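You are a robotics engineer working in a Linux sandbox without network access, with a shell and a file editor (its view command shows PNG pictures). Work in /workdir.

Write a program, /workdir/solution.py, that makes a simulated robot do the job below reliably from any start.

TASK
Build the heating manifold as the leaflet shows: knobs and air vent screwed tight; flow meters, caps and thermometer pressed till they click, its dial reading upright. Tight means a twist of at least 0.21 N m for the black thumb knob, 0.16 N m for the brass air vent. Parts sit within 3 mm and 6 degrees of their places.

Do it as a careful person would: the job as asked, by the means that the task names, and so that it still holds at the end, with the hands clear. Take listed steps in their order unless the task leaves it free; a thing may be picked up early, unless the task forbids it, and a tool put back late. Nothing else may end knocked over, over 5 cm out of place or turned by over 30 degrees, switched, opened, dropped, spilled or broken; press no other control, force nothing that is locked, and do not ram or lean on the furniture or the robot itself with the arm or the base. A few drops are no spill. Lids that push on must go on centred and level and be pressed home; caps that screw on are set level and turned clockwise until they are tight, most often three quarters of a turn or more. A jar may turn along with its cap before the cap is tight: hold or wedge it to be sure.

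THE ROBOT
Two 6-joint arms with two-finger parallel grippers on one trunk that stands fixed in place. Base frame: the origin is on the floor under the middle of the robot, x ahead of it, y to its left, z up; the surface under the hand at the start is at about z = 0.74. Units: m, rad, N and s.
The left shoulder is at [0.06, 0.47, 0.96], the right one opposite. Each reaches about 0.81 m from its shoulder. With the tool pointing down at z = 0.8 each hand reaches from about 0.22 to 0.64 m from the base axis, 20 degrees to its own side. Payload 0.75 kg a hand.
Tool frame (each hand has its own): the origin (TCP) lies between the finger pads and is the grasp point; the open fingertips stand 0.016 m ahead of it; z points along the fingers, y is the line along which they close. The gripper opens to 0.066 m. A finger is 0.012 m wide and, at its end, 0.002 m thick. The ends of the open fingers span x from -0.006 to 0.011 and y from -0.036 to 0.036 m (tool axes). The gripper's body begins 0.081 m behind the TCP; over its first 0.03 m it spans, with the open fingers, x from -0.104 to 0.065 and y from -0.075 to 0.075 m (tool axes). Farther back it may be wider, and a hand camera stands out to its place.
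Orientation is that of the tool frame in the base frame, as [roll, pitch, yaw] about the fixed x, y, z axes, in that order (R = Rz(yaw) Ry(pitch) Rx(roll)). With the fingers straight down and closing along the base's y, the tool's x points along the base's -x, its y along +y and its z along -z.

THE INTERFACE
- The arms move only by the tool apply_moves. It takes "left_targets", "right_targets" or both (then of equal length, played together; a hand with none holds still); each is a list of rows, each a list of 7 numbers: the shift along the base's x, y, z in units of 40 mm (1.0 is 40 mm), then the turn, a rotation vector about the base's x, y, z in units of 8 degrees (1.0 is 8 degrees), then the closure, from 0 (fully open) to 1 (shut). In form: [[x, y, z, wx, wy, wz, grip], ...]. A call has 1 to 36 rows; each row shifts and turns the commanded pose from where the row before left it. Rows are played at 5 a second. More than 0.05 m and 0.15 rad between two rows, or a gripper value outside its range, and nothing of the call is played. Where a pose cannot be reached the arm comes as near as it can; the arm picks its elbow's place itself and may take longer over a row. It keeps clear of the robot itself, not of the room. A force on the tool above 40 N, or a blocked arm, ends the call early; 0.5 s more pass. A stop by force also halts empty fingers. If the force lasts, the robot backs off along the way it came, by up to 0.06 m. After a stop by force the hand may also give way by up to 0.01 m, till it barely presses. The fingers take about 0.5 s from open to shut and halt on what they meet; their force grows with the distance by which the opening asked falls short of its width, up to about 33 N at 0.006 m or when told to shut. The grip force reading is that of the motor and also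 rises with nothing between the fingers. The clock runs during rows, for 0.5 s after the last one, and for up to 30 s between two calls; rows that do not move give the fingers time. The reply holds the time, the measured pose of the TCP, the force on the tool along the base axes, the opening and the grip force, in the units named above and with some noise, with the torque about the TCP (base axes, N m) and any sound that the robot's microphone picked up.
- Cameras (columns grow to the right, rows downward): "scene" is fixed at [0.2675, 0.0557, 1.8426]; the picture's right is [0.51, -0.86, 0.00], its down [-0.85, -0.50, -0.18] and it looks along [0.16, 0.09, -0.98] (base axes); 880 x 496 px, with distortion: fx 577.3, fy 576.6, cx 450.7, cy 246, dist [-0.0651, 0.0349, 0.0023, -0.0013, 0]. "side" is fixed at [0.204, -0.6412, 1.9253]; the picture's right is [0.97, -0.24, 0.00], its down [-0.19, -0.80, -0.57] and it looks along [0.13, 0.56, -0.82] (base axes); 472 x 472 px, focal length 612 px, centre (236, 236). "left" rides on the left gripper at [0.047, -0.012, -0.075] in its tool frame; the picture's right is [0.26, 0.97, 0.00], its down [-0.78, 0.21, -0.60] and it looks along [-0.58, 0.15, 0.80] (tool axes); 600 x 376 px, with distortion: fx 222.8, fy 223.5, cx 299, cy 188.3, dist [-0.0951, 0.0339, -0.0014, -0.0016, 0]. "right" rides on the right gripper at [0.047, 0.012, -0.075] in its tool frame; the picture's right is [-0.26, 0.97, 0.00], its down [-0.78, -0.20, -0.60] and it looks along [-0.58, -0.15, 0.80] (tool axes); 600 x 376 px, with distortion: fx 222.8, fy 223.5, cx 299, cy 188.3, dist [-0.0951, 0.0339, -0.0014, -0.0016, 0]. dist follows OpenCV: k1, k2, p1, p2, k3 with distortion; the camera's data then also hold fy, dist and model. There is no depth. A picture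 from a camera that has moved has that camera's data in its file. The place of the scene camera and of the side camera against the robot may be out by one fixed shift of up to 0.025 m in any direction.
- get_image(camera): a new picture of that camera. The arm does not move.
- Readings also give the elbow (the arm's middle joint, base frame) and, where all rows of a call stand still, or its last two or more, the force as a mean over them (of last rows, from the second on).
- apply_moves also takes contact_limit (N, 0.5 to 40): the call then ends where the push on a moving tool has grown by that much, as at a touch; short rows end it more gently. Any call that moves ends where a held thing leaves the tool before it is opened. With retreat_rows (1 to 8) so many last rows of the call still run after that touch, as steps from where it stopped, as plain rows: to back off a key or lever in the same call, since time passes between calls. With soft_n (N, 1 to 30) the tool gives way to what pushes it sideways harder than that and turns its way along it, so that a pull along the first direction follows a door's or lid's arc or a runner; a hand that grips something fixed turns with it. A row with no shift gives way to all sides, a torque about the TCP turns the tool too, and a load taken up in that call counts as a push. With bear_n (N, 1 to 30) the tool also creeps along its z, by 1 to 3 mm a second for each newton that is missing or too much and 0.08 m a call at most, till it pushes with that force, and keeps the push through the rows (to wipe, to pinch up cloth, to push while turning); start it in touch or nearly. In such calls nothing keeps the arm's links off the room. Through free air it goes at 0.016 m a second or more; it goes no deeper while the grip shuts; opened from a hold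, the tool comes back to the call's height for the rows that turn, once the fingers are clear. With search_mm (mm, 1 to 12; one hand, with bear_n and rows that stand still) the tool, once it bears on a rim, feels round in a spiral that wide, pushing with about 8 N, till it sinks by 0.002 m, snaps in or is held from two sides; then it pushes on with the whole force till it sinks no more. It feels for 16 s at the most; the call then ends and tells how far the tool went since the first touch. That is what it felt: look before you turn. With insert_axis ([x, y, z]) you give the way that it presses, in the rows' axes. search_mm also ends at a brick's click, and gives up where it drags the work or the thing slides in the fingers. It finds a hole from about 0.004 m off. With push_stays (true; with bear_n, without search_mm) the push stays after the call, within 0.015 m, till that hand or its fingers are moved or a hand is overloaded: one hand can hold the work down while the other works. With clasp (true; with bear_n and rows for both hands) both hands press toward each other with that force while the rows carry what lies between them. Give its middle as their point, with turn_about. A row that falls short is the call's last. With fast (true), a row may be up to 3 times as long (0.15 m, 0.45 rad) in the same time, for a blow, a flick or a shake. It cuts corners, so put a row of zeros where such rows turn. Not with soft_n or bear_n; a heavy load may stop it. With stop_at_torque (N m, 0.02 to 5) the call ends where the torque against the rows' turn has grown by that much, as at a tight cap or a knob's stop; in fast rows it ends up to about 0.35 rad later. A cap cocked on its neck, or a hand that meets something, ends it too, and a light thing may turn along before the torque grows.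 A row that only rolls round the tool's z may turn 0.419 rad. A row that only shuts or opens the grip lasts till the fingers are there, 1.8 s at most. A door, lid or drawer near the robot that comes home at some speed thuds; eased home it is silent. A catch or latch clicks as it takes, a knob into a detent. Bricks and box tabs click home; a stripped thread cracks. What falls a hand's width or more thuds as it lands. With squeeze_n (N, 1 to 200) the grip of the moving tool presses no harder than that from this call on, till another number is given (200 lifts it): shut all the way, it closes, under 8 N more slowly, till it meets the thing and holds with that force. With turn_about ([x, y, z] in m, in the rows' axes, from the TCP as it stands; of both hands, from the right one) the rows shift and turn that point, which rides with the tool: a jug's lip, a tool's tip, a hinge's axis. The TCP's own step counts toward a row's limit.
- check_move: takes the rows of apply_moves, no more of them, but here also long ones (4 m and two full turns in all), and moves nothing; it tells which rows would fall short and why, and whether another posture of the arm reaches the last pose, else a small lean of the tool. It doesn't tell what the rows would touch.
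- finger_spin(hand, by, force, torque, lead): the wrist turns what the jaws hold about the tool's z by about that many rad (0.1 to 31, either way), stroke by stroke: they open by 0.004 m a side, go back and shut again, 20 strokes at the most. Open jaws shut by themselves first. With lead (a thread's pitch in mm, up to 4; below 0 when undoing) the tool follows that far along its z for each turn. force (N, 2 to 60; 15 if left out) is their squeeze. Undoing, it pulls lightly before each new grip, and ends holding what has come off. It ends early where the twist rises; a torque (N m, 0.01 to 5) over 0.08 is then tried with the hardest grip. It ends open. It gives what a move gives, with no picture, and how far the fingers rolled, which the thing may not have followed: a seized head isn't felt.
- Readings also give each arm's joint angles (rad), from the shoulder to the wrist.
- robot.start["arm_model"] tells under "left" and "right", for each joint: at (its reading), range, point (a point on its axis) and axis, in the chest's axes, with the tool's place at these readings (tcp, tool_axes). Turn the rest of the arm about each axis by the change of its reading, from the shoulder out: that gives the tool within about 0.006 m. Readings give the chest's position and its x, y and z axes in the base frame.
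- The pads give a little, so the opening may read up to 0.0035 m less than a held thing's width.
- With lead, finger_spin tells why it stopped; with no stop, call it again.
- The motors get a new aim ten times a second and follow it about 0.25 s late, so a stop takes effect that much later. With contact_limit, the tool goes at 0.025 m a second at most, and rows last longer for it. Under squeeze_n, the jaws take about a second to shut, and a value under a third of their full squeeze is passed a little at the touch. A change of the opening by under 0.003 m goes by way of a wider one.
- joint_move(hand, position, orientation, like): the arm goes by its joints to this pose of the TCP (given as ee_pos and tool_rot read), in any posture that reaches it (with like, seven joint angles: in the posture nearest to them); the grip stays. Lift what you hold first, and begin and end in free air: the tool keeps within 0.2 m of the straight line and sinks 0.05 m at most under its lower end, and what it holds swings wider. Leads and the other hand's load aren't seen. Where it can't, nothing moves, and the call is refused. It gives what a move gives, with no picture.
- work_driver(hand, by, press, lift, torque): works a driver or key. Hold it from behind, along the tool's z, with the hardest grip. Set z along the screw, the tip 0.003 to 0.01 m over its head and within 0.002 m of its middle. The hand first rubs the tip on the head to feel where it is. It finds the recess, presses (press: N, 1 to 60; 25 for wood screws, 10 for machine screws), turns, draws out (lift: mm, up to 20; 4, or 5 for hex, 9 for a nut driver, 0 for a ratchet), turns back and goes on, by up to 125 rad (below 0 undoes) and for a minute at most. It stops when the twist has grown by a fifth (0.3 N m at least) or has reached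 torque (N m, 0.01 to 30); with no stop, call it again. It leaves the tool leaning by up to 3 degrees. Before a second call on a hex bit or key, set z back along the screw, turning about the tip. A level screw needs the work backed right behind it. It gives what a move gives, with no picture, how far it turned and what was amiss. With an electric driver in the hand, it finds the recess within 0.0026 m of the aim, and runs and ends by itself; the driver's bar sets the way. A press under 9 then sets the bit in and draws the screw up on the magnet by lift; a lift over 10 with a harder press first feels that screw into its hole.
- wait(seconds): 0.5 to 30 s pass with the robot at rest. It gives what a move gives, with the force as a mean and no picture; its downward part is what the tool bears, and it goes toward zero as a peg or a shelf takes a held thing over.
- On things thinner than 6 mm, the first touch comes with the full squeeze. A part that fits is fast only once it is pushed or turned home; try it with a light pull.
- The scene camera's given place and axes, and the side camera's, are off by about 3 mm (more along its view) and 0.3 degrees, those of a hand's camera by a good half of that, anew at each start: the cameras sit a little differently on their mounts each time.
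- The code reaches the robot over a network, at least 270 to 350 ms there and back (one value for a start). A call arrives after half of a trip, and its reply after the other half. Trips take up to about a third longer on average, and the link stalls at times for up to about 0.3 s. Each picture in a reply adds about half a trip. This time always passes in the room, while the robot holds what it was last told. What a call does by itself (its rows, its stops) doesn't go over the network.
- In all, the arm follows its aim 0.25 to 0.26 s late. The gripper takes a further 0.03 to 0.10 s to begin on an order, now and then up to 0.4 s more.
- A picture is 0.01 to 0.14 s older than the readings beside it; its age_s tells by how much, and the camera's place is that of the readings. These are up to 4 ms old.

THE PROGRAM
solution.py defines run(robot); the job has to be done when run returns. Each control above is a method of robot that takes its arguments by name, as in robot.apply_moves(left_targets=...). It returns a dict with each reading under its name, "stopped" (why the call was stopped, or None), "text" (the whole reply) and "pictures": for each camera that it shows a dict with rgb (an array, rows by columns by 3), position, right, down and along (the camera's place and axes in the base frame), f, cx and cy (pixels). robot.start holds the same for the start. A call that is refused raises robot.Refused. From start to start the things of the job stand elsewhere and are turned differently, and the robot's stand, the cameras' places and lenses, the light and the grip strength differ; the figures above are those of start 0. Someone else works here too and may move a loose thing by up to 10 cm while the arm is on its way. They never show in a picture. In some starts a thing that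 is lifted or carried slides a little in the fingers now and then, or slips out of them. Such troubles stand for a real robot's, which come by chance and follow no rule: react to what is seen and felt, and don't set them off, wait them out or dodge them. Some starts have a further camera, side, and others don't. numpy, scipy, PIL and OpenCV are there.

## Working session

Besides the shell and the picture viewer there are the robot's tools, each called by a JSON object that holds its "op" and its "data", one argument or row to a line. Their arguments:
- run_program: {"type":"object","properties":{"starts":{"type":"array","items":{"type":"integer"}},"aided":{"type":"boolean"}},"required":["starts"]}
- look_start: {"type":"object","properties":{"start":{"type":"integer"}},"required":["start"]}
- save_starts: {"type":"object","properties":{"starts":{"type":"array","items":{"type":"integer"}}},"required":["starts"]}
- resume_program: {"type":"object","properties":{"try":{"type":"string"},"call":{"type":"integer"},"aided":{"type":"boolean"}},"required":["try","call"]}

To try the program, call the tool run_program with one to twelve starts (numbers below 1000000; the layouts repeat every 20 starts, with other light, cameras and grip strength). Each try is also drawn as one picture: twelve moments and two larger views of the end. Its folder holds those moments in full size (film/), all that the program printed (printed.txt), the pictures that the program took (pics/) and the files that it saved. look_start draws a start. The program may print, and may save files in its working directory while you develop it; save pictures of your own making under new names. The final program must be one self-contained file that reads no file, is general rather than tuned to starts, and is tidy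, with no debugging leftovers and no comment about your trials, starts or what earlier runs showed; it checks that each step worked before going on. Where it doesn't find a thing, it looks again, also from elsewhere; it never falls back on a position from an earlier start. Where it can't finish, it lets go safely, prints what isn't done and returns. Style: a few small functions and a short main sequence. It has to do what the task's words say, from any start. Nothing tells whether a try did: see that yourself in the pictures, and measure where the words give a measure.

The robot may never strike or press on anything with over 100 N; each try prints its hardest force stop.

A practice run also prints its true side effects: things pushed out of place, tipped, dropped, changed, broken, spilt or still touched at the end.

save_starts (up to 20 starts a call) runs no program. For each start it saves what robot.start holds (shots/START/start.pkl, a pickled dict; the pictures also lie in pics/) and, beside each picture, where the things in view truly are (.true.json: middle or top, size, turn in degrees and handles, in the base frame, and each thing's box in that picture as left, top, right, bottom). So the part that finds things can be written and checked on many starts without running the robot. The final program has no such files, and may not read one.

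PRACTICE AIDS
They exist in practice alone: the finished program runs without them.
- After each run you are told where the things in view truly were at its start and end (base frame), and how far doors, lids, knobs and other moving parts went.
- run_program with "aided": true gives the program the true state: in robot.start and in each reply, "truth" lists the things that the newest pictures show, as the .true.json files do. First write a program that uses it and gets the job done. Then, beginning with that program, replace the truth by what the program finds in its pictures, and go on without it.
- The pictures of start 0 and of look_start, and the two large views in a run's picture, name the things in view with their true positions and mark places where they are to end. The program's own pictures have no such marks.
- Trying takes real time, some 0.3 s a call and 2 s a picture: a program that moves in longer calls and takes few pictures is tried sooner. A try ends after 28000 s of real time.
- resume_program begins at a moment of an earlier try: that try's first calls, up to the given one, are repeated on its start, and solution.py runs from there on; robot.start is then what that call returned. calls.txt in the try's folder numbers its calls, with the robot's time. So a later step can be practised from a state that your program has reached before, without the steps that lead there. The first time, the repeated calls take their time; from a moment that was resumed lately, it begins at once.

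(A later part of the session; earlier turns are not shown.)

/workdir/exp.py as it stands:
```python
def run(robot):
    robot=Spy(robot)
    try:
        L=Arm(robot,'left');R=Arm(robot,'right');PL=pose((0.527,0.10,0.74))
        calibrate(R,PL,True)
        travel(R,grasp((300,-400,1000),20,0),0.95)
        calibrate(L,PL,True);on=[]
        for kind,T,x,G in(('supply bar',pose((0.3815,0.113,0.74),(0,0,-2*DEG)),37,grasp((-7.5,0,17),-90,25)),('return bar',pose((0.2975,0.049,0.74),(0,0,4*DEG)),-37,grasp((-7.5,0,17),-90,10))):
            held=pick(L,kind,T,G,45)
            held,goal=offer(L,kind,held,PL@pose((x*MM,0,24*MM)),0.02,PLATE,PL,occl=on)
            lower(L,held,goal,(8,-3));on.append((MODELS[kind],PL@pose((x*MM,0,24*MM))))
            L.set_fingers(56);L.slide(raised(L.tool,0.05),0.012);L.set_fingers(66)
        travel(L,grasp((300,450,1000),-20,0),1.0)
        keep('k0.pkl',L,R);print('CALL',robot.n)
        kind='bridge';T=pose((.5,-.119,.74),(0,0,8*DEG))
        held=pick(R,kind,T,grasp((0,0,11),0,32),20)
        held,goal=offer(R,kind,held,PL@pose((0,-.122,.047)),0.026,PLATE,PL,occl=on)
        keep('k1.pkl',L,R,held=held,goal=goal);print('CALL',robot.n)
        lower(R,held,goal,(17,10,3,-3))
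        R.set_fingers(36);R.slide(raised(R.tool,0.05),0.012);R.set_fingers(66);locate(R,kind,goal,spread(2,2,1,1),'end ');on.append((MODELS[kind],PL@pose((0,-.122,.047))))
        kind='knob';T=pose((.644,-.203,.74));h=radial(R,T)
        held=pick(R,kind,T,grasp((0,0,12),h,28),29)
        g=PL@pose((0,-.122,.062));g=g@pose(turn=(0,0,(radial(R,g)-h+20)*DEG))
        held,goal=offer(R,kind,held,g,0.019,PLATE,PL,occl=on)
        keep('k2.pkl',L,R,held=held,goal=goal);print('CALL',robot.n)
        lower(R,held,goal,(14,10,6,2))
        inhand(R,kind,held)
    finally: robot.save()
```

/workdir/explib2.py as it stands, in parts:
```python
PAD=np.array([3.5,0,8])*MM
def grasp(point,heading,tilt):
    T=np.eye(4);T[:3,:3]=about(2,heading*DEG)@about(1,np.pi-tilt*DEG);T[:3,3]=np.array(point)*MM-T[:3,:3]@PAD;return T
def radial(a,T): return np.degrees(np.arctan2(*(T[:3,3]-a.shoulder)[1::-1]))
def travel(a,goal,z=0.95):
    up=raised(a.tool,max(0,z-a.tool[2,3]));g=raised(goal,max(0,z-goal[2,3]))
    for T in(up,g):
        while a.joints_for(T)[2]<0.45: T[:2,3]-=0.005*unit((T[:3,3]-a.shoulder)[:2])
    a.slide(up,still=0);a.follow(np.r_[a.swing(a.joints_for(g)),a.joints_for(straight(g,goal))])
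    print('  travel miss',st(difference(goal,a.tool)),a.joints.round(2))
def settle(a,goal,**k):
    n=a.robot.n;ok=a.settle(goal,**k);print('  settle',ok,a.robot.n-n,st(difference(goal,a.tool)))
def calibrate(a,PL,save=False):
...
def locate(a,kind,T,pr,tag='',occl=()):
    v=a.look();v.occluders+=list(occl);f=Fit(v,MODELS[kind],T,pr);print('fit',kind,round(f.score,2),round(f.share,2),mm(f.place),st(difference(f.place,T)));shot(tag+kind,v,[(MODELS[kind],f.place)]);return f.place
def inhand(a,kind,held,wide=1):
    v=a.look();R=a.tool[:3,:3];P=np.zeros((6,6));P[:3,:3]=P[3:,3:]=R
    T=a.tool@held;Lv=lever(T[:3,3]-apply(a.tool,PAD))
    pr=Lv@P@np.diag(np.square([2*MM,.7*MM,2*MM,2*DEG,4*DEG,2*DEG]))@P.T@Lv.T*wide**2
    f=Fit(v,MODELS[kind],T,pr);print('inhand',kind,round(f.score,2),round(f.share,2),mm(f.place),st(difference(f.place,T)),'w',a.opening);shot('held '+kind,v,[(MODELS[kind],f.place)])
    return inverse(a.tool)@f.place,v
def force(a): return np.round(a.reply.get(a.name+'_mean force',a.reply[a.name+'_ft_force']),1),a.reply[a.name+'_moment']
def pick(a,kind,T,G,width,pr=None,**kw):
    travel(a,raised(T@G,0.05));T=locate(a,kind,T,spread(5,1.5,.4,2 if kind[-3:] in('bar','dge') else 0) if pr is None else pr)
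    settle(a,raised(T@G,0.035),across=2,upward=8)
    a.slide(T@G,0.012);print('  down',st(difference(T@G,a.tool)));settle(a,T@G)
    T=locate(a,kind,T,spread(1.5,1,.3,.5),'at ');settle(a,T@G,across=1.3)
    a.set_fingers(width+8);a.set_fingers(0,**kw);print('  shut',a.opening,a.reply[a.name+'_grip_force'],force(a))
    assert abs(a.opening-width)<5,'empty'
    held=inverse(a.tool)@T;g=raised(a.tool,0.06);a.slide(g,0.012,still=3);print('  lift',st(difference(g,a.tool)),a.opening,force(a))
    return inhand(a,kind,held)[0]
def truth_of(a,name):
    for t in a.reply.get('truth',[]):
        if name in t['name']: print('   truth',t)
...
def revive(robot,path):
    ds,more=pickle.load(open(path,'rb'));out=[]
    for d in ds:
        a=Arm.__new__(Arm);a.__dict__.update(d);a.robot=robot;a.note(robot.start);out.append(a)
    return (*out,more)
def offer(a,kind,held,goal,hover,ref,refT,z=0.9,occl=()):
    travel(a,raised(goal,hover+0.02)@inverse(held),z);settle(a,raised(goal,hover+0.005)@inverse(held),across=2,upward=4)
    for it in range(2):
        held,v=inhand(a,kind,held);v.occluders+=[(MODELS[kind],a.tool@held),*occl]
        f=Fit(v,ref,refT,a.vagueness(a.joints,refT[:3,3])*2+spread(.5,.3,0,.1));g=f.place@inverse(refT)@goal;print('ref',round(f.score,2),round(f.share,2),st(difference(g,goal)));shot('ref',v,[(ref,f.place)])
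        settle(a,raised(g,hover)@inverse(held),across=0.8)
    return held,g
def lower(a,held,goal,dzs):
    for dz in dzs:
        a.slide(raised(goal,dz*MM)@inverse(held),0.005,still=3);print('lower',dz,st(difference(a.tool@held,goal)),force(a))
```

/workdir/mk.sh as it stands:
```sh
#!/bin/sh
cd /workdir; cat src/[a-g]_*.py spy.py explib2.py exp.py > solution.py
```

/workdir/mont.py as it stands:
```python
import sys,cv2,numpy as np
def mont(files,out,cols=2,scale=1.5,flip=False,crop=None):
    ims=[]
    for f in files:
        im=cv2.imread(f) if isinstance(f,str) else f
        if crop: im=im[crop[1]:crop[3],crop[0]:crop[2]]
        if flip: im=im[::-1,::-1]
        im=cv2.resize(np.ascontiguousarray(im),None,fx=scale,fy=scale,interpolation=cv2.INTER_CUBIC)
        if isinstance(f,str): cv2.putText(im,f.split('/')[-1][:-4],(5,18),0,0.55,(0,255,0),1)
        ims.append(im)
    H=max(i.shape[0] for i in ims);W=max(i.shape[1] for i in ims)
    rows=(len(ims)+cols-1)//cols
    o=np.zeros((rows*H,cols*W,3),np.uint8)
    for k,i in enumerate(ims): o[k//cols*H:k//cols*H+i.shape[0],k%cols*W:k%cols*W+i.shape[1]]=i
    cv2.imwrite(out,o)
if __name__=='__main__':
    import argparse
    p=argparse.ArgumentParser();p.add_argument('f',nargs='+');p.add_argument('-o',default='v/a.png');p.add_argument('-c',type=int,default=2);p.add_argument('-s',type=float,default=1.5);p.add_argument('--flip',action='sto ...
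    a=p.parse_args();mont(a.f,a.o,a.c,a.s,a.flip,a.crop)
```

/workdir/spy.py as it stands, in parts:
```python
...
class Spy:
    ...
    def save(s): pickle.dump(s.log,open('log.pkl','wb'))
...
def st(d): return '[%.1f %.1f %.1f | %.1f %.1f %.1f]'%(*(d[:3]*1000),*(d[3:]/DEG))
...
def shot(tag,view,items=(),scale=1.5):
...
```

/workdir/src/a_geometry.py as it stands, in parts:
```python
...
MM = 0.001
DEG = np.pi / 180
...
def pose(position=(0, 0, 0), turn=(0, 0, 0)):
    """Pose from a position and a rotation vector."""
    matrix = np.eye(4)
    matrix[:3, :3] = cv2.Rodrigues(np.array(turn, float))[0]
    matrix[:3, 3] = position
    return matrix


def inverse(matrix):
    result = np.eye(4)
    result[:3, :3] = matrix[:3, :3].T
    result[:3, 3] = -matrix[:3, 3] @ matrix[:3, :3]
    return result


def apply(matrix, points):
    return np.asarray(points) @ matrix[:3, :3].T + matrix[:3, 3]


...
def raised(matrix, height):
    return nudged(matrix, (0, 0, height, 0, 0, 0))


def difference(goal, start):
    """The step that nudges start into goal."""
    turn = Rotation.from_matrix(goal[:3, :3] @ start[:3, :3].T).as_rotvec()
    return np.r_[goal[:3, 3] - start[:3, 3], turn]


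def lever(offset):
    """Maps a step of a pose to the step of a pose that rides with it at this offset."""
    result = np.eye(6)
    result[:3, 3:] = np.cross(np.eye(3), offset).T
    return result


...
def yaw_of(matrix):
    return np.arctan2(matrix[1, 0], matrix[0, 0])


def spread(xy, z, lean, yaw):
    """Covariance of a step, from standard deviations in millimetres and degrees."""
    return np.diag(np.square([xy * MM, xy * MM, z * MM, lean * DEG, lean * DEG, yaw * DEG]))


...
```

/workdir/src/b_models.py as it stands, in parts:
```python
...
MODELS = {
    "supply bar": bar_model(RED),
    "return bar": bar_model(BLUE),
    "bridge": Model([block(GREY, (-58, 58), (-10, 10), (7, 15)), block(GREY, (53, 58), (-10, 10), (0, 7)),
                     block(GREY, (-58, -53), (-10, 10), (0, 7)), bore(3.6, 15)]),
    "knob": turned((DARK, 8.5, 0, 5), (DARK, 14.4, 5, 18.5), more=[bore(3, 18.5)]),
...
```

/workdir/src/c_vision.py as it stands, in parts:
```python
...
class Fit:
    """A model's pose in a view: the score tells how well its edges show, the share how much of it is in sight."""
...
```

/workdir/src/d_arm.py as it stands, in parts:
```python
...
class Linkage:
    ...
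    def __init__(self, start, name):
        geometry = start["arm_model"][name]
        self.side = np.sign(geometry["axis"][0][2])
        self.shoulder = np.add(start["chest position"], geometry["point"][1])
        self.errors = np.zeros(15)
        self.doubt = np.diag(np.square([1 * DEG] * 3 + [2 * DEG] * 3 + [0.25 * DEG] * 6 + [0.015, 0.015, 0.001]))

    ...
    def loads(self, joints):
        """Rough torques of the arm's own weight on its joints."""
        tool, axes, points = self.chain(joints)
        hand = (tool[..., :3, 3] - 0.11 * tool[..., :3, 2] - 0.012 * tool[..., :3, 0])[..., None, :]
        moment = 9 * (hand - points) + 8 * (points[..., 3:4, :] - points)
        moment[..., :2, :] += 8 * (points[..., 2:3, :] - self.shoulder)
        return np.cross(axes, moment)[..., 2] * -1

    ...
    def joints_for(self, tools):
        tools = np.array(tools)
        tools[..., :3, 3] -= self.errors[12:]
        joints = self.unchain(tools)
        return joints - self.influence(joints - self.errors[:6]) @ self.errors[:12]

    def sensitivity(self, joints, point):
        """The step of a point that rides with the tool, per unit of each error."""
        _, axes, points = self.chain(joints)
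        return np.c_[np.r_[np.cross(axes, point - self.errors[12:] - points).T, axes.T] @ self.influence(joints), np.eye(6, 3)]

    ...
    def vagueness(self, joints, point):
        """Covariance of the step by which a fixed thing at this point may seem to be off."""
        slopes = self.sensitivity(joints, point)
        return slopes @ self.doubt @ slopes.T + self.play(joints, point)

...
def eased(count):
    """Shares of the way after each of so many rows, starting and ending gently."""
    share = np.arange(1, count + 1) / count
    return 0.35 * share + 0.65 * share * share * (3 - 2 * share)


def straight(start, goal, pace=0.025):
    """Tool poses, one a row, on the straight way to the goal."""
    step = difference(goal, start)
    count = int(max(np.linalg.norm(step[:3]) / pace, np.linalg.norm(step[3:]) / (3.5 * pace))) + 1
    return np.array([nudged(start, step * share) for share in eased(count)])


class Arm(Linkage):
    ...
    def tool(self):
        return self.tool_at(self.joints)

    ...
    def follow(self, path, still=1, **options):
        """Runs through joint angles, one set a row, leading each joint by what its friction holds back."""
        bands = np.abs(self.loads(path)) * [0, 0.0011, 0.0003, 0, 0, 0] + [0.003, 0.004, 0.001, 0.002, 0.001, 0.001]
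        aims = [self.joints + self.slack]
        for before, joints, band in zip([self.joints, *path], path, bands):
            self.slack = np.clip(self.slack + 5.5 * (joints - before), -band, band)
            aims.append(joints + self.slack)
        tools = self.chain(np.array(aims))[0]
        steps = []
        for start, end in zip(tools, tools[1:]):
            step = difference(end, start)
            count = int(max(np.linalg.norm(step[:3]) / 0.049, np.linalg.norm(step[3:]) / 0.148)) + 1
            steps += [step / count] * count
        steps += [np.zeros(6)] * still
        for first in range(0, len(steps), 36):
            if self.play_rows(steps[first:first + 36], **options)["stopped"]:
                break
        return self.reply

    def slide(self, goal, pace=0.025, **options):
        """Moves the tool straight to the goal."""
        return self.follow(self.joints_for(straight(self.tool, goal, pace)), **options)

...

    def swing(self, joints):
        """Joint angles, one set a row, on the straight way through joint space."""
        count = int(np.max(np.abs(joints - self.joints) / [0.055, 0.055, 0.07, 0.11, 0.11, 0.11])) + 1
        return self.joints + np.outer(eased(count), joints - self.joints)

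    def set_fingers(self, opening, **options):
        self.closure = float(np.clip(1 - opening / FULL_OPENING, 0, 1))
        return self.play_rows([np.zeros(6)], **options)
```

```bash
cd /workdir && python3 - <<'E'
s=open('src/d_arm.py').read()
s=s.replace("""        self.errors = np.zeros(15)
""","""        self.errors, self.payload = np.zeros(15), 0.0
""")
s=s.replace("""        moment[..., :2, :] += 8""","""        moment += self.payload * (tool[..., None, :3, 3] - points)
        moment[..., :2, :] += 8""")
s=s.replace("[0, 0.0011, 0.0003, 0, 0, 0] + [0.003, 0.004, 0.001, 0.002, 0.001, 0.001]","[0, 0.0015, 0.0004, 0, 0, 0] + [0.003, 0.001, 0.001, 0.002, 0.001, 0.001]")
a=s.index('    def settle(');b=s.index('    def swing(')
s=s[:a]+'''    def creep(self, goal, point, pace=0.01, **options):
        """Moves towards the goal without turning the shoulder back, whose friction would make it lag.

        The other joints then keep the point, given in the tool's frame, on its plumb line.
        """
        path = self.joints_for(straight(self.tool, goal, pace))
        tolerances = np.r_[0.2 * MM, 0.2 * MM, 2 * MM, [0.5 * DEG] * 3]
        slopes = self.sensitivity(path[-1], apply(goal, point))[:, :6] / tolerances[:, None]
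        remedy = np.insert(-np.linalg.lstsq(np.delete(slopes, 1, 1), slopes[:, 1])[0], 1, 1)
        held_back = np.maximum.accumulate(np.r_[self.joints[1], path[:, 1]])[1:] - path[:, 1]
        return self.follow(path + np.outer(held_back, remedy), **options)

    def miss(self, goal, point):
        """The step that the point still lacks."""
        return lever(goal[:3, :3] @ point) @ difference(goal, self.tool)

    def settle(self, goal, point, across=1.0, upward=2.5, tries=4):
        """Creeps to the goal until the point lies within so many millimetres of its place."""
        for attempt in range(tries + 1):
            miss = self.miss(goal, point)
            askew = np.linalg.norm(miss[3:]) > 1.5 * DEG
            if np.hypot(*miss[:2]) < across * MM and abs(miss[2]) < upward * MM and not askew:
                return True
            if attempt and attempt < tries - 1 and (askew or miss[2] > upward * MM):
                self.follow(self.joints_for(np.r_[straight(self.tool, raised(goal, 0.018)),
                                                  straight(raised(goal, 0.018), raised(goal, 0.005), 0.01)]))
            if attempt == tries or self.creep(goal, point)["stopped"]:
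                return False

'''+s[b:]
open('src/d_arm.py','w').write(s)
s=open('explib2.py').read()
s=s.replace("""def settle(a,goal,**k):
    n=a.robot.n;ok=a.settle(goal,**k);print('  settle',ok,a.robot.n-n,st(difference(goal,a.tool)))""","""def settle(a,goal,point=PAD,**k):
    n=a.robot.n;ok=a.settle(goal,point,**k);print('  settle',ok,a.robot.n-n,st(a.miss(goal,point)))""")
a=s.index('def pick');b=s.index('def truth_of')
s=s[:a]+'''def pick(a,kind,T,G,width,pr=None,**kw):
  for attempt in range(3):
    a.payload=0;travel(a,raised(T@G,0.055));T=locate(a,kind,T,spread(8,1.5,.4,2 if kind[-3:] in('bar','dge') else 0) if pr is None else pr)
    a.creep(raised(T@G,0.04),PAD);a.creep(raised(T@G,0.01),PAD);print('  down',st(a.miss(raised(T@G,0.01),PAD)))
    T=locate(a,kind,T,spread(1.5,1,.3,.5),'at ');settle(a,T@G,across=1.3)
    a.set_fingers(width+8);a.set_fingers(0,**kw);print('  shut %.1f'%a.opening,a.reply[a.name+'_grip_force'],force(a))
    assert abs(a.opening-width)<5,'empty'
    held=inverse(a.tool)@T;a.payload=6*(kind[-3:]=='bar');g=raised(a.tool,0.06);a.slide(g,0.012,still=3);print('  lift',st(difference(g,a.tool)),'%.1f'%a.opening,force(a))
    if abs(a.opening-width)<5: return inhand(a,kind,held)[0]
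    a.set_fingers(66)
'''+s[b:]
a=s.index('def offer')
s=s[:a]+'''def offer(a,kind,held,goal,hover,ref,refT,z=0.9,occl=()):
    travel(a,raised(goal,hover+0.025)@inverse(held),z);a.creep(raised(goal,hover+0.012)@inverse(held),held[:3,3]);g=goal
    for it in range(2):
        held,v=inhand(a,kind,held);v.occluders+=[(MODELS[kind],a.tool@held),*occl]
        P=a.vagueness(a.joints,refT[:3,3])+spread(.3,.3,0,.05);f=Fit(v,ref,refT,P);d=difference(f.place,refT);chi=d@np.linalg.solve(P,d)
        if chi<20: g=f.place@inverse(refT)@goal
        print('ref',round(f.score,2),round(f.share,2),'chi %.0f'%chi,st(difference(g,goal)));shot('ref',v,[(ref,f.place)])
        G=raised(g,hover+0.005*(1-it))@inverse(held)
        if it: settle(a,G,held[:3,3],across=0.8)
        else: a.creep(G,held[:3,3]);print('  creep',st(a.miss(G,held[:3,3])))
    return held,g
def lower(a,held,goal,dzs):
    for dz in dzs:
        a.creep(raised(goal,dz*MM)@inverse(held),held[:3,3],0.005,still=3);print('lower',dz,st(difference(a.tool@held,goal)),force(a))
'''
open('explib2.py','w').write(s)
s=open('exp.py').read()
s=s.replace("lower(L,held,goal,(8,-3))","lower(L,held,goal,(12,6,-3))").replace("L.set_fingers(56);","L.set_fingers(56);L.payload=0;")
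s=s.replace("        lower(R,held,goal,(14,10,6,2))\n        inhand(R,kind,held)\n","        lower(R,held,goal,(14,10,6,2))\n        inhand(R,kind,held)\n")
open('exp.py','w').write(s)
E
sed -n '/def loads/,/def influence/p' src/d_arm.py; ./mk.sh
```

```text
    def loads(self, joints):
        """Rough torques of the arm's own weight on its joints."""
        tool, axes, points = self.chain(joints)
        hand = (tool[..., :3, 3] - 0.11 * tool[..., :3, 2] - 0.012 * tool[..., :3, 0])[..., None, :]
        moment = 9 * (hand - points) + 8 * (points[..., 3:4, :] - points)
        moment += self.payload * (tool[..., None, :3, 3] - points)
        moment[..., :2, :] += 8 * (points[..., 2:3, :] - self.shoulder)
        return np.cross(axes, moment)[..., 2] * -1

    def influence(self, joints):
```

{"op": "run_program", "data": {
  "starts": [0,60]
}}

```text
start 0: the program ran to its end; ended at 223 s after 129 calls; force stops 0; side effects: mf knob0 is still touched; picture: runs/011_start0/film.png
truly, at the start (base frame, m): red-banded supply bar middle [0.374, 0.113, 0.762], turned -92.0 degrees; blue-banded return bar middle [0.29, 0.049, 0.762], turned -86.0 degrees; clamp bridge middle [0.331, -0.21, 0.747], turned 17.0 degrees; clamp bridge middle [0.5, -0.119, 0.747], turned 98.0 degrees; brass valve insert middle [0.367, 0.492, 0.754], turned -83.0 degrees; brass valve insert middle [0.518, 0.265, 0.754], turned -8.0 degrees; brass valve insert middle [0.428, 0.056, 0.754], turned -10.0 degrees; brass valve insert middle [0.468, 0.516, 0.754], turned -95.0 degrees; black thumb knob middle [0.644, -0.203, 0.749], turned 107.0 degrees; black thumb knob middle [0.64, -0.092, 0.749], turned -36.0 degrees; flow meter middle [0.255, 0.349, 0.769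], turned 24.0 degrees; blue valve cap middle [0.515, -0.217, 0.757], turned -168.0 degrees; flow meter middle [0.271, 0.276, 0.769], turned 14.0 degrees; blue valve cap middle [0.639, 0.044, 0.757], turned -170.0 degrees; flow meter middle [0.286, 0.43, 0.769], turned -91.0 degrees; blue valve cap middle [0.41, -0.175, 0.757], turned -148.0 degrees
truly, at the end (base frame, m): red-banded supply bar middle [0.556, 0.1, 0.786], turned -90.0 degrees; blue-banded return bar middle [0.482, 0.099, 0.786], turned -90.0 degrees; clamp bridge middle [0.331, -0.21, 0.747], turned 17.0 degrees; clamp bridge middle [0.527, -0.023, 0.794], turned 90.0 degrees; brass valve insert middle [0.367, 0.492, 0.754], turned -83.0 degrees; brass valve insert middle [0.518, 0.265, 0.754], turned -8.0 degrees; brass valve insert middle [0.428, 0.056, 0.754], turned -10.0 degrees; brass valve insert middle [0.468, 0.516, 0.754], turned -95.0 degrees; black thumb knob middle [0.526, -0.022, 0.817], turned 145.0 degrees; black thumb knob middle [0.64, -0.092, 0.749], turned -36.0 degrees; flow meter middle [0.255, 0.349, 0.769], turned 24.0 degrees; blue valve cap middle [0.515, -0.217, 0.757], turned -168.0 degrees; flow meter middle [0.271, 0.276, 0.769], turned 14.0 degrees; blue valve cap middle [0.639, 0.044, 0.757], turned -170.0 degrees; flow meter middle [0.286, 0.43, 0.769], turned -91.0 degrees; blue valve cap middle [0.41, -0.175, 0.757], turned -148.0 degrees
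 0.87  0.95  0.83 -0.43  1.05  1.05]
inhand bridge 0.77 0.85 (528.3 -24.1 824.4 | lean 0.1 0.8 yaw -0.5) [-0.2 0.0 0.2 | -0.5 0.3 -0.1] w 18.8
ref 0.0 0.0 chi 0 [0.0 0.0 0.0 | 0.0 0.0 0.0]
  creep [0.6 1.1 2.4 | 0.1 -0.1 0.5]
inhand bridge 0.71 0.84 (526.5 -23.6 815.9 | lean 0.0 0.3 yaw -0.4) [0.2 -0.1 -0.1 | -0.2 -0.2 0.1] w 18.8
ref 0.0 0.0 chi 0 [0.0 0.0 0.0 | 0.0 0.0 0.0]
  settle True 1 [-0.0 -0.3 -2.4 | 0.1 0.1 -0.1]
CALL 92
lower 17 [-0.3 1.6 18.9 | 0.4 -0.2 0.4] (array([0. , 1.4, 4.8]), [-0.15, 0.17, -0.12])
lower 10 [-1.2 1.7 8.0 | -0.0 0.1 0.2] (array([ -9.2, -10.4,   1.9]), [0.16, -0.1, 0.08])
lower 3 [-1.0 1.8 5.5 | 0.1 0.0 0.2] (array([0.2, 1.5, 2.8]), [-0.09, 0.19, -0.08])
lower -3 [-0.0 2.0 0.4 | 0.4 -0.6 0.0] (array([2.6, 6.2, 8.1]), [-0.21, 0.29, -0.17])
fit bridge 0.79 0.68 (526.2 -21.2 788.1 | lean -0.2 0.1 yaw -0.2) [-0.8 0.8 1.1 | -0.1 -0.2 -0.2]
  travel miss [7.1 1.6 4.5 | -0.6 -1.4 -0.4] [ 0.4   0.87  1.1   0.11  0.71 -0.06]
fit knob 0.84 1.0 (642.5 -202.0 739.1 | lean -0.1 -0.0 yaw -0.0) [-1.5 1.0 -0.9 | 0.0 -0.1 -0.0]
  down [-2.4 1.4 -1.8 | -0.3 0.3 0.0]
fit knob 0.82 1.0 (642.7 -201.2 738.9 | lean -0.1 0.0 yaw 0.0) [0.2 0.8 -0.2 | -0.0 -0.0 0.0]
  settle True 3 [0.3 0.2 2.0 | -0.1 -0.4 0.2]
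  shut 28.4 32.6 (array([-4.1, -1.8,  2.3]), [0.04, -0.2, 0.04])
  lift [-2.3 -1.5 -1.3 | 0.2 0.3 -0.0] 28.4 (array([ 3.3,  1.2, -6. ]), [0.17, -0.19, -0.02])
inhand knob 0.73 0.98 (644.6 -199.3 800.6 | lean 0.5 0.5 yaw 0.6) [-0.2 0.4 -0.4 | -0.3 1.0 0.6] w 28.400000000000002
  travel miss [3.3 -0.0 0.9 | -0.3 -0.5 -0.6] [ 0.68  0.84  0.98  0.34  0.88 -0.55]
inhand knob 0.69 0.98 (526.7 -22.3 831.9 | lean -0.4 -0.3 yaw 39.7) [0.0 0.1 -0.1 | 0.1 -0.5 0.5] w 28.400000000000002
ref 0.71 0.32 chi 3 [-1.6 1.2 -0.9 | 0.0 0.1 0.2]
  creep [-1.8 2.9 1.9 | 0.3 -0.0 0.3]
inhand knob 0.67 0.98 (526.7 -23.9 823.7 | lean 0.4 0.1 yaw 39.6) [-0.1 -0.1 0.1 | 0.1 0.2 0.4] w 28.400000000000002
ref 0.71 0.32 chi 2 [-1.4 1.3 -0.7 | 0.0 0.1 0.2]
  settle False 5 [-0.5 0.9 -0.3 | 0.2 0.0 -0.0]
CALL 124
lower 14 [-2.4 1.6 16.1 | 0.4 0.3 0.0] (array([1.3, 0.6, 2.8]), [-0.2, 0.12, 0.07])
lower 10 [0.1 -0.2 10.2 | -0.0 -0.1 0.0] (array([-9.7, -7.4,  2.1]), [0.01, 0.19, 0.06])
lower 6 [0.9 0.6 8.6 | 0.5 -0.4 -0.2] (array([-0.6, -0.5,  3.9]), [-0.21, 0.19, 0.12])
lower 2 [0.2 0.5 6.5 | 0.3 -0.2 0.0] (array([-11.9,  -9. ,   6.1]), [0.09, -0.26, -0.08])
inhand knob 0.66 0.97 (525.6 -20.5 808.3 | lean -0.1 0.1 yaw 39.7) [-0.0 -0.1 -0.1 | -0.4 0.0 0.3] w 28.299999999999997

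start 60: the program ran to its end; ended at 226 s after 129 calls; force stops 0; side effects: mf knob0 is still touched; picture: runs/011_start60/film.png
truly, at the start (base frame, m): red-banded supply bar middle [0.374, 0.113, 0.762], turned -92.0 degrees; blue-banded return bar middle [0.29, 0.049, 0.762], turned -86.0 degrees; clamp bridge middle [0.331, -0.21, 0.747], turned 17.0 degrees; clamp bridge middle [0.5, -0.119, 0.747], turned 98.0 degrees; brass valve insert middle [0.367, 0.492, 0.754], turned -83.0 degrees; brass valve insert middle [0.518, 0.265, 0.754], turned -8.0 degrees; brass valve insert middle [0.428, 0.056, 0.754], turned -10.0 degrees; brass valve insert middle [0.468, 0.516, 0.754], turned -95.0 degrees; black thumb knob middle [0.644, -0.203, 0.749], turned 107.0 degrees; black thumb knob middle [0.64, -0.092, 0.749], turned -36.0 degrees; flow meter middle [0.255, 0.349, 0.769], turned 24.0 degrees; blue valve cap middle [0.515, -0.217, 0.757], turned -168.0 degrees; flow meter middle [0.271, 0.276, 0.769], turned 14.0 degrees; blue valve cap middle [0.639, 0.044, 0.757], turned -170.0 degrees; flow meter middle [0.286, 0.43, 0.769], turned -91.0 degrees; blue valve cap middle [0.41, -0.175, 0.757], turned -148.0 degrees
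truly, at the end (base frame, m): red-banded supply bar middle [0.556, 0.1, 0.786], turned -90.0 degrees; blue-banded return bar middle [0.481, 0.1, 0.786], turned -90.0 degrees; clamp bridge middle [0.331, -0.21, 0.747], turned 17.0 degrees; clamp bridge middle [0.526, -0.023, 0.794], turned 88.0 degrees; brass valve insert middle [0.367, 0.492, 0.754], turned -83.0 degrees; brass valve insert middle [0.518, 0.265, 0.754], turned -8.0 degrees; brass valve insert middle [0.428, 0.056, 0.754], turned -10.0 degrees; brass valve insert middle [0.468, 0.516, 0.754], turned -95.0 degrees; black thumb knob middle [0.526, -0.022, 0.817], turned 148.0 degrees; black thumb knob middle [0.64, -0.092, 0.749], turned -36.0 degrees; flow meter middle [0.255, 0.349, 0.769], turned 24.0 degrees; blue valve cap middle [0.515, -0.217, 0.757], turned -168.0 degrees; flow meter middle [0.271, 0.276, 0.769], turned 14.0 degrees; blue valve cap middle [0.639, 0.044, 0.757], turned -170.0 degrees; flow meter middle [0.286, 0.43, 0.769], turned -91.0 degrees; blue valve cap middle [0.41, -0.175, 0.757], turned -148.0 degrees
 4.4 | 0.9 -0.0 0.1] [ 0.87  0.95  0.82 -0.42  1.07  1.05]
inhand bridge 0.45 0.89 (527.2 -23.5 823.7 | lean 0.3 0.4 yaw -0.0) [-0.0 0.0 0.2 | -0.4 0.1 -0.0] w 18.8
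ref 0.81 0.01 chi 2 [-0.8 1.5 0.2 | 0.2 0.0 0.2]
  creep [0.7 -0.4 2.1 | 0.0 -0.2 -0.2]
inhand bridge 0.49 0.77 (524.9 -20.0 816.8 | lean -1.3 0.7 yaw 0.9) [-0.2 0.1 0.7 | -0.8 -1.5 0.5] w 18.8
ref 0.0 0.0 chi 0 [0.0 0.0 0.0 | 0.0 0.0 0.0]
  settle False 4 [0.9 -2.1 0.5 | 0.1 0.2 -0.4]
CALL 95
lower 17 [-1.6 0.8 18.6 | 0.1 0.2 0.1] (array([-6.6, -6.2,  0.7]), [0.15, -0.24, 0.11])
lower 10 [-1.4 1.8 13.2 | 0.1 0.2 0.1] (array([-2.1,  0.2,  3.6]), [-0.08, 0.22, -0.08])
lower 3 [-1.4 1.7 3.5 | 0.1 -0.5 0.4] (array([-0.7,  2.7,  5. ]), [-0.16, 0.06, -0.16])
lower -3 [-1.4 2.4 1.4 | 0.1 -0.2 0.5] (array([-14. , -12.9,   7.4]), [0.02, -0.31, 0.08])
fit bridge 0.63 0.68 (523.5 -21.5 789.5 | lean 0.2 0.1 yaw -2.1) [-3.5 0.5 2.5 | -0.1 0.2 -2.1]
  travel miss [4.0 1.6 -1.6 | -1.0 -1.0 0.2] [ 0.4   0.87  1.08  0.1   0.72 -0.04]
fit knob 0.65 1.0 (643.0 -202.2 738.6 | lean -0.1 0.0 yaw 0.0) [-1.0 0.8 -1.4 | -0.0 -0.1 0.0]
  down [-0.5 1.1 -2.1 | 0.2 0.3 0.2]
fit knob 0.62 1.0 (643.3 -201.2 738.5 | lean -0.2 0.1 yaw -0.0) [0.3 0.9 -0.1 | -0.0 -0.0 -0.0]
  settle True 1 [-0.3 -0.5 0.1 | -0.3 0.6 -0.0]
  shut 28.5 31.3 (array([-7. , -3.3,  3.2]), [-0.04, -0.07, 0.02])
  lift [-1.6 -0.6 -0.1 | 0.2 -0.1 0.2] 28.5 (array([ 2.7,  1.2, -6.3]), [0.03, -0.25, -0.01])
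inhand knob 0.65 0.97 (645.1 -199.7 798.6 | lean 0.9 0.2 yaw -0.1) [0.0 1.0 -0.3 | 0.1 1.0 -0.0] w 28.5
  travel miss [2.3 0.3 0.7 | -0.4 -0.9 -0.4] [ 0.67  0.84  0.98  0.34  0.88 -0.57]
inhand knob 0.59 0.95 (528.7 -23.0 833.1 | lean -0.9 -0.1 yaw 39.3) [0.1 0.0 0.0 | 0.3 -0.8 0.1] w 28.5
ref 0.51 0.31 chi 4 [-1.2 1.5 -0.7 | 0.1 -0.0 0.0]
  creep [1.3 1.7 1.6 | 0.4 0.1 -0.1]
inhand knob 0.54 0.95 (524.7 -21.9 823.9 | lean -0.2 0.7 yaw 39.5) [-0.2 -0.3 0.2 | -0.4 -0.1 0.2] w 28.5
ref 0.5 0.31 chi 3 [-0.8 1.3 -0.8 | 0.3 0.3 0.1]
  settle False 4 [1.3 -0.6 -0.3 | 0.3 -0.1 -0.3]
CALL 124
lower 14 [0.9 -0.7 14.9 | -0.1 -0.1 -0.2] (array([-2.9, -2.1,  2.3]), [0.15, -0.04, -0.05])
lower 10 [-0.1 1.1 12.9 | 0.3 0.1 -0.1] (array([ 0.2, -0.4,  3.8]), [-0.19, 0.14, 0.08])
lower 6 [-0.8 1.0 6.3 | 0.2 -0.3 0.3] (array([0.8, 0.4, 6.6]), [-0.29, 0.11, 0.06])
lower 2 [-0.7 0.9 6.3 | -0.4 -0.1 0.5] (array([-16.3, -12.8,   8.1]), [0.12, -0.21, -0.13])
inhand knob 0.53 0.96 (525.9 -19.1 807.7 | lean -1.0 0.2 yaw 40.2) [0.2 -0.1 0.1 | -0.1 -1.0 0.3] w 28.299999999999997
```

```bash
cd /workdir && cp exp.py exp_011.py && cat >> explib2.py <<'E'
def arc(a,centre,h0,h1,tilt,dz=0,pace=7):
    n=int(abs(h1-h0)/pace)+1
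    return a.joints_for(np.array([grasp(centre*1000+(0,0,dz*s),h0+(h1-h0)*s,tilt) for s in eased(n)]))
def padof(a): return apply(a.tool,PAD)
def heading(a): return yaw_of(a.tool@pose(turn=(0,0,-np.pi/2)))/DEG+0 if False else np.degrees(np.arctan2(-a.tool[0,1],a.tool[1,1]))
E
cat > exp.py <<'E'
def run(robot):
    robot=Spy(robot)
    try:
        L,R,m=revive(robot,'/workdir/runs/011_start0/k2.pkl');held,goal=m['held'],m['goal'];a=R
        lower(R,held,goal,(14,10,5))
        c=padof(a);h0=radial(a,goal);tilt=28;print('pad',c,heading(a),h0)
        for k in range(14):
            h=heading(a);c=padof(a)
            a.follow(arc(a,c,h,h0-38,tilt,-2),still=2,stop_at_torque=0.25)
            print(k,'turned %.0f'%(h-heading(a)),(padof(a)*1000).round(1),force(a),'w %.1f'%a.opening)
            c=padof(a);a.set_fingers(40);c2=padof(a)
            h=heading(a);base=np.r_[goal[:2,3],c[2]]
            a.follow(arc(a,base,h,h0+38,tilt));print('   back',st(a.miss(grasp(base*1000,h0+38,tilt),PAD)))
            T=locate(a,'knob',pose(base-(0,0,0.012)),spread(2,2,1,0))
            settle(a,grasp(T[:3,3]*1000+(0,0,12),h0+38,tilt),across=1.5)
            a.set_fingers(0)
    finally: robot.save()
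E
./mk.sh
```

```text
(no output)
```

{"op": "resume_program", "data": {
  "try": "011_start0",
  "call": 124
}}

```text
start 0: the program ran to its end; ended at 450 s after 121 calls; force stops 1, the hardest at 52 N; side effects: none; picture: runs/012_start0/film.png
truly, at the start (base frame, m): red-banded supply bar middle [0.374, 0.113, 0.762], turned -92.0 degrees; blue-banded return bar middle [0.29, 0.049, 0.762], turned -86.0 degrees; clamp bridge middle [0.331, -0.21, 0.747], turned 17.0 degrees; clamp bridge middle [0.5, -0.119, 0.747], turned 98.0 degrees; brass valve insert middle [0.367, 0.492, 0.754], turned -83.0 degrees; brass valve insert middle [0.518, 0.265, 0.754], turned -8.0 degrees; brass valve insert middle [0.428, 0.056, 0.754], turned -10.0 degrees; brass valve insert middle [0.468, 0.516, 0.754], turned -95.0 degrees; black thumb knob middle [0.644, -0.203, 0.749], turned 107.0 degrees; black thumb knob middle [0.64, -0.092, 0.749], turned -36.0 degrees; flow meter middle [0.255, 0.349, 0.769], turned 24.0 degrees; blue valve cap middle [0.515, -0.217, 0.757], turned -168.0 degrees; flow meter middle [0.271, 0.276, 0.769], turned 14.0 degrees; blue valve cap middle [0.639, 0.044, 0.757], turned -170.0 degrees; flow meter middle [0.286, 0.43, 0.769], turned -91.0 degrees; blue valve cap middle [0.41, -0.175, 0.757], turned -148.0 degrees
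truly, at the end (base frame, m): red-banded supply bar middle [0.556, 0.1, 0.786], turned -90.0 degrees; blue-banded return bar middle [0.482, 0.099, 0.786], turned -90.0 degrees; clamp bridge middle [0.331, -0.21, 0.747], turned 17.0 degrees; clamp bridge middle [0.53, -0.002, 0.804], turned -105.0 degrees; brass valve insert middle [0.367, 0.492, 0.754], turned -83.0 degrees; brass valve insert middle [0.518, 0.265, 0.754], turned -8.0 degrees; brass valve insert middle [0.428, 0.056, 0.754], turned -10.0 degrees; brass valve insert middle [0.468, 0.516, 0.754], turned -95.0 degrees; black thumb knob middle [0.498, -0.164, 0.749], turned -75.0 degrees; black thumb knob middle [0.64, -0.092, 0.749], turned -36.0 degrees; flow meter middle [0.255, 0.349, 0.769], turned 24.0 degrees; blue valve cap middle [0.515, -0.217, 0.757], turned -168.0 degrees; flow meter middle [0.271, 0.276, 0.769], turned 14.0 degrees; blue valve cap middle [0.639, 0.044, 0.757], turned -170.0 degrees; flow meter middle [0.286, 0.43, 0.769], turned -91.0 degrees; blue valve cap middle [0.41, -0.175, 0.757], turned -148.0 degrees
 measured one | stopped in row 1 (right hand): the force on the tool passed its limit at 52 N (the readings are from after the stop); the commanded pose is now the measured one
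   back [-1.1 1.2 -3.4 | -0.4 -3.6 0.5]
fit knob 0.18 1.0 (529.8 -21.6 812.5 | lean 0.1 0.2 yaw -0.0) [4.2 -0.8 1.9 | -0.2 0.1 0.0]
  settle True 4 [-0.8 0.4 -0.9 | -0.0 0.0 0.3]
6 turned 76 [531.8 -21.9 825.8] (array([-10.7, -12.6,   1. ]), [0.24, -0.09, 0.06]) w 0.0
   back [0.9 1.2 1.1 | -0.4 -2.9 0.5]
fit knob 0.24 1.0 (529.6 -20.7 816.8 | lean 0.0 -0.4 yaw 0.0) [4.0 0.1 3.0 | 0.4 0.0 -0.0]
  settle False 4 [-2.3 1.4 1.6 | 0.8 -1.0 -0.1]
7 turned 76 [531.8 -22.4 827.5] (array([-7.9, -9.3,  1.4]), [-0.1, 0.19, -0.09]) w 0.0
   back [0.6 -1.0 0.5 | -0.4 -2.9 0.0]
fit knob 0.23 1.0 (530.1 -17.6 819.2 | lean 0.5 0.3 yaw -0.0) [4.5 3.1 3.7 | -0.3 0.5 -0.0]
  settle True 1 [-0.4 -0.9 1.4 | 0.3 -0.3 -0.1]
8 turned 76 [530.6 -18.5 829.6] (array([-10.6, -12.8,   1.1]), [0.26, -0.05, 0.06]) w 0.0
   back [-0.1 1.5 1.6 | 0.1 -3.0 0.3]
fit knob 0.23 1.0 (530.0 -18.8 820.3 | lean 0.9 0.2 yaw -0.0) [4.4 1.9 2.7 | -0.2 0.9 -0.0]
  settle True 2 [-0.8 0.3 1.7 | 0.7 -0.3 -0.3]
9 turned 77 [532.8 -20.8 829.7] (array([-10.9, -12.8,   0.9]), [0.24, -0.07, 0.1]) w 0.1
   back [-1.2 1.3 0.5 | -0.2 -3.1 0.6]
fit knob 0.23 1.0 (529.3 -22.8 820.2 | lean 0.2 -0.6 yaw 0.0) [3.7 -2.1 2.5 | 0.6 0.2 0.0]
  settle False 5 [-0.0 1.5 3.0 | 0.2 -0.1 -0.0]
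10 turned 76 [531.3 -24.9 829.9] (array([-10.6, -12.4,   0.8]), [0.23, -0.07, 0.08]) w 0.0
   back [-0.5 0.0 0.1 | -0.5 -2.8 0.8]
fit knob 0.21 1.0 (529.4 -19.8 821.2 | lean 0.8 0.1 yaw -0.0) [3.8 0.9 3.2 | -0.1 0.8 0.0]
  settle True 4 [-0.6 1.1 0.2 | 0.1 0.0 0.2]
11 turned 76 [529.9 -21.1 831.5] (array([-10.6, -12.8,   0.9]), [0.25, -0.03, 0.08]) w 0.1
   back [-0.3 2.1 1.3 | -0.2 -3.0 0.6]
fit knob 0.19 1.0 (529.5 -20.8 821.7 | lean 0.7 0.3 yaw -0.0) [3.9 -0.1 2.2 | -0.3 0.7 -0.0]
  settle False 4 [-1.2 1.4 3.1 | 0.5 -1.5 -0.1]
12 turned 76 [530.7 -22.3 833.7] (array([-10.4, -12.6,   0.8]), [0.24, -0.07, 0.06]) w 0.0
   back [0.0 0.1 1.4 | -0.3 -3.1 0.3]
fit knob 0.22 1.0 (528.6 -20.7 823.3 | lean 0.4 -0.1 yaw 0.0) [3.1 -0.0 1.5 | 0.1 0.4 0.0]
  settle True 1 [-0.9 -1.0 1.4 | 0.6 -1.2 -0.5]
13 turned 76 [530.7 -21.1 832.3] (array([-11. , -12.7,   0.8]), [0.26, -0.06, 0.05]) w 0.4
   back [-0.6 1.9 -0.2 | -0.3 -2.8 1.0]
fit knob 0.22 1.0 (532.7 -21.2 820.1 | lean 0.4 -0.1 yaw 0.0) [7.2 -0.5 -0.2 | 0.1 0.4 -0.0]
  settle True 1 [0.3 -1.3 0.4 | -0.0 -0.1 -0.3]
```

```bash
cd /workdir && head -34 runs/012_start0/printed.txt | cut -c1-190; python3 mont.py runs/012_start0/s00{1,2,3,4,5,6}.jpg -s 0.7 -c 3 -o v/a.png
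```

```text
lower 14 [-3.5 3.0 15.8 | 0.2 -0.2 0.2] (array([1.2, 0.6, 3. ]), [-0.2, 0.19, 0.1])
lower 10 [-1.6 3.5 14.6 | 0.3 -0.2 0.2] (array([-10.5,  -7.4,   5.3]), [-0.05, 0.12, -0.01])
lower 5 [0.3 4.2 14.8 | 0.9 -0.5 -0.0] (array([-4.2, -1.6, 12. ]), [-0.26, 0.14, 0.06])
pad [ 0.5257234  -0.01650239  0.82648128] 62.26917829276458 43.97978207859714
0 turned 56 [532.  -19.8 826.9] (array([-6.9, -8.1,  9.9]), [0.17, -0.11, 0.1]) w 28.3
   back [1.7 2.5 4.7 | -0.0 -2.9 0.5]
fit knob 0.19 1.0 (527.3 -23.0 814.5 | lean 0.3 -0.8 yaw 0.0) [1.7 -2.3 -0.4 | 0.8 0.3 0.0]
  settle True 5 [0.5 0.1 1.7 | -0.0 -0.0 -0.2]
1 turned 76 [527.1 -24.7 827.5] (array([-10.3, -12.3,   0.9]), [0.26, -0.05, 0.12]) w 0.2
   back [-0.6 0.2 -0.2 | -0.2 -3.0 0.4]
fit knob 0.2 1.0 (528.7 -20.6 813.1 | lean 0.2 0.7 yaw -0.0) [3.1 0.1 -2.5 | -0.7 0.2 0.0]
  settle True 3 [-0.0 0.0 0.5 | -0.2 -0.1 0.3]
2 turned 75 [525.8 -18.8 826.1] (array([-13.6, -15.3,   0.5]), [0.09, -0.06, 0.18]) w 5.6
   back [-2.2 3.3 -0.8 | -0.7 -3.4 0.6]
fit knob 0.16 1.0 (522.7 -20.5 812.8 | lean -0.0 0.2 yaw 0.0) [-2.9 0.2 -1.3 | -0.2 -0.0 -0.0]
  settle False 5 [-1.9 0.1 -2.7 | -0.0 0.1 0.2]
3 turned 76 [523.8 -22.5 827. ] (array([-10.2, -12.3,   1.3]), [0.25, -0.08, 0.07]) w 0.0
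   back [-1.6 0.3 0.1 | -0.3 -3.4 0.6]
fit knob 0.2 1.0 (528.9 -22.1 816.5 | lean 0.1 -0.0 yaw -0.0) [3.3 -1.4 1.5 | 0.0 0.1 -0.0]
  settle False 5 [0.8 2.6 6.1 | 0.4 -0.2 0.3]
4 turned 75 [528.7 -24.6 823.5] (array([-10.4, -12.5,   1. ]), [0.27, -0.08, 0.08]) w 0.2
   back [-2.8 1.4 1.5 | -0.2 -3.6 1.1]
fit knob 0.18 1.0 (523.2 -23.2 811.0 | lean -0.4 -0.4 yaw -0.0) [-2.3 -2.5 -0.4 | 0.4 -0.4 0.0]
  settle True 4 [-0.6 0.4 -0.6 | -0.1 0.2 -0.0]
5 turned 76 [525.  -26.7 822.6] (array([-10.1, -11.7,   1.1]), [0.15, -0.13, 0.1]) w 0.1
      [52 t=313] apply_moves stopped in row 1 (right hand): the force on the tool passed its limit at 52 N (the readings are from after the stop); the commanded pose is now the measured one 
   back [-1.1 1.2 -3.4 | -0.4 -3.6 0.5]
fit knob 0.18 1.0 (529.8 -21.6 812.5 | lean 0.1 0.2 yaw -0.0) [4.2 -0.8 1.9 | -0.2 0.1 0.0]
  settle True 4 [-0.8 0.4 -0.9 | -0.0 0.0 0.3]
6 turned 76 [531.8 -21.9 825.8] (array([-10.7, -12.6,   1. ]), [0.24, -0.09, 0.06]) w 0.0
   back [0.9 1.2 1.1 | -0.4 -2.9 0.5]
fit knob 0.24 1.0 (529.6 -20.7 816.8 | lean 0.0 -0.4 yaw 0.0) [4.0 0.1 3.0 | 0.4 0.0 -0.0]
  settle False 4 [-2.3 1.4 1.6 | 0.8 -1.0 -0.1]
7 turned 76 [531.8 -22.4 827.5] (array([-7.9, -9.3,  1.4]), [-0.1, 0.19, -0.09]) w 0.0
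```

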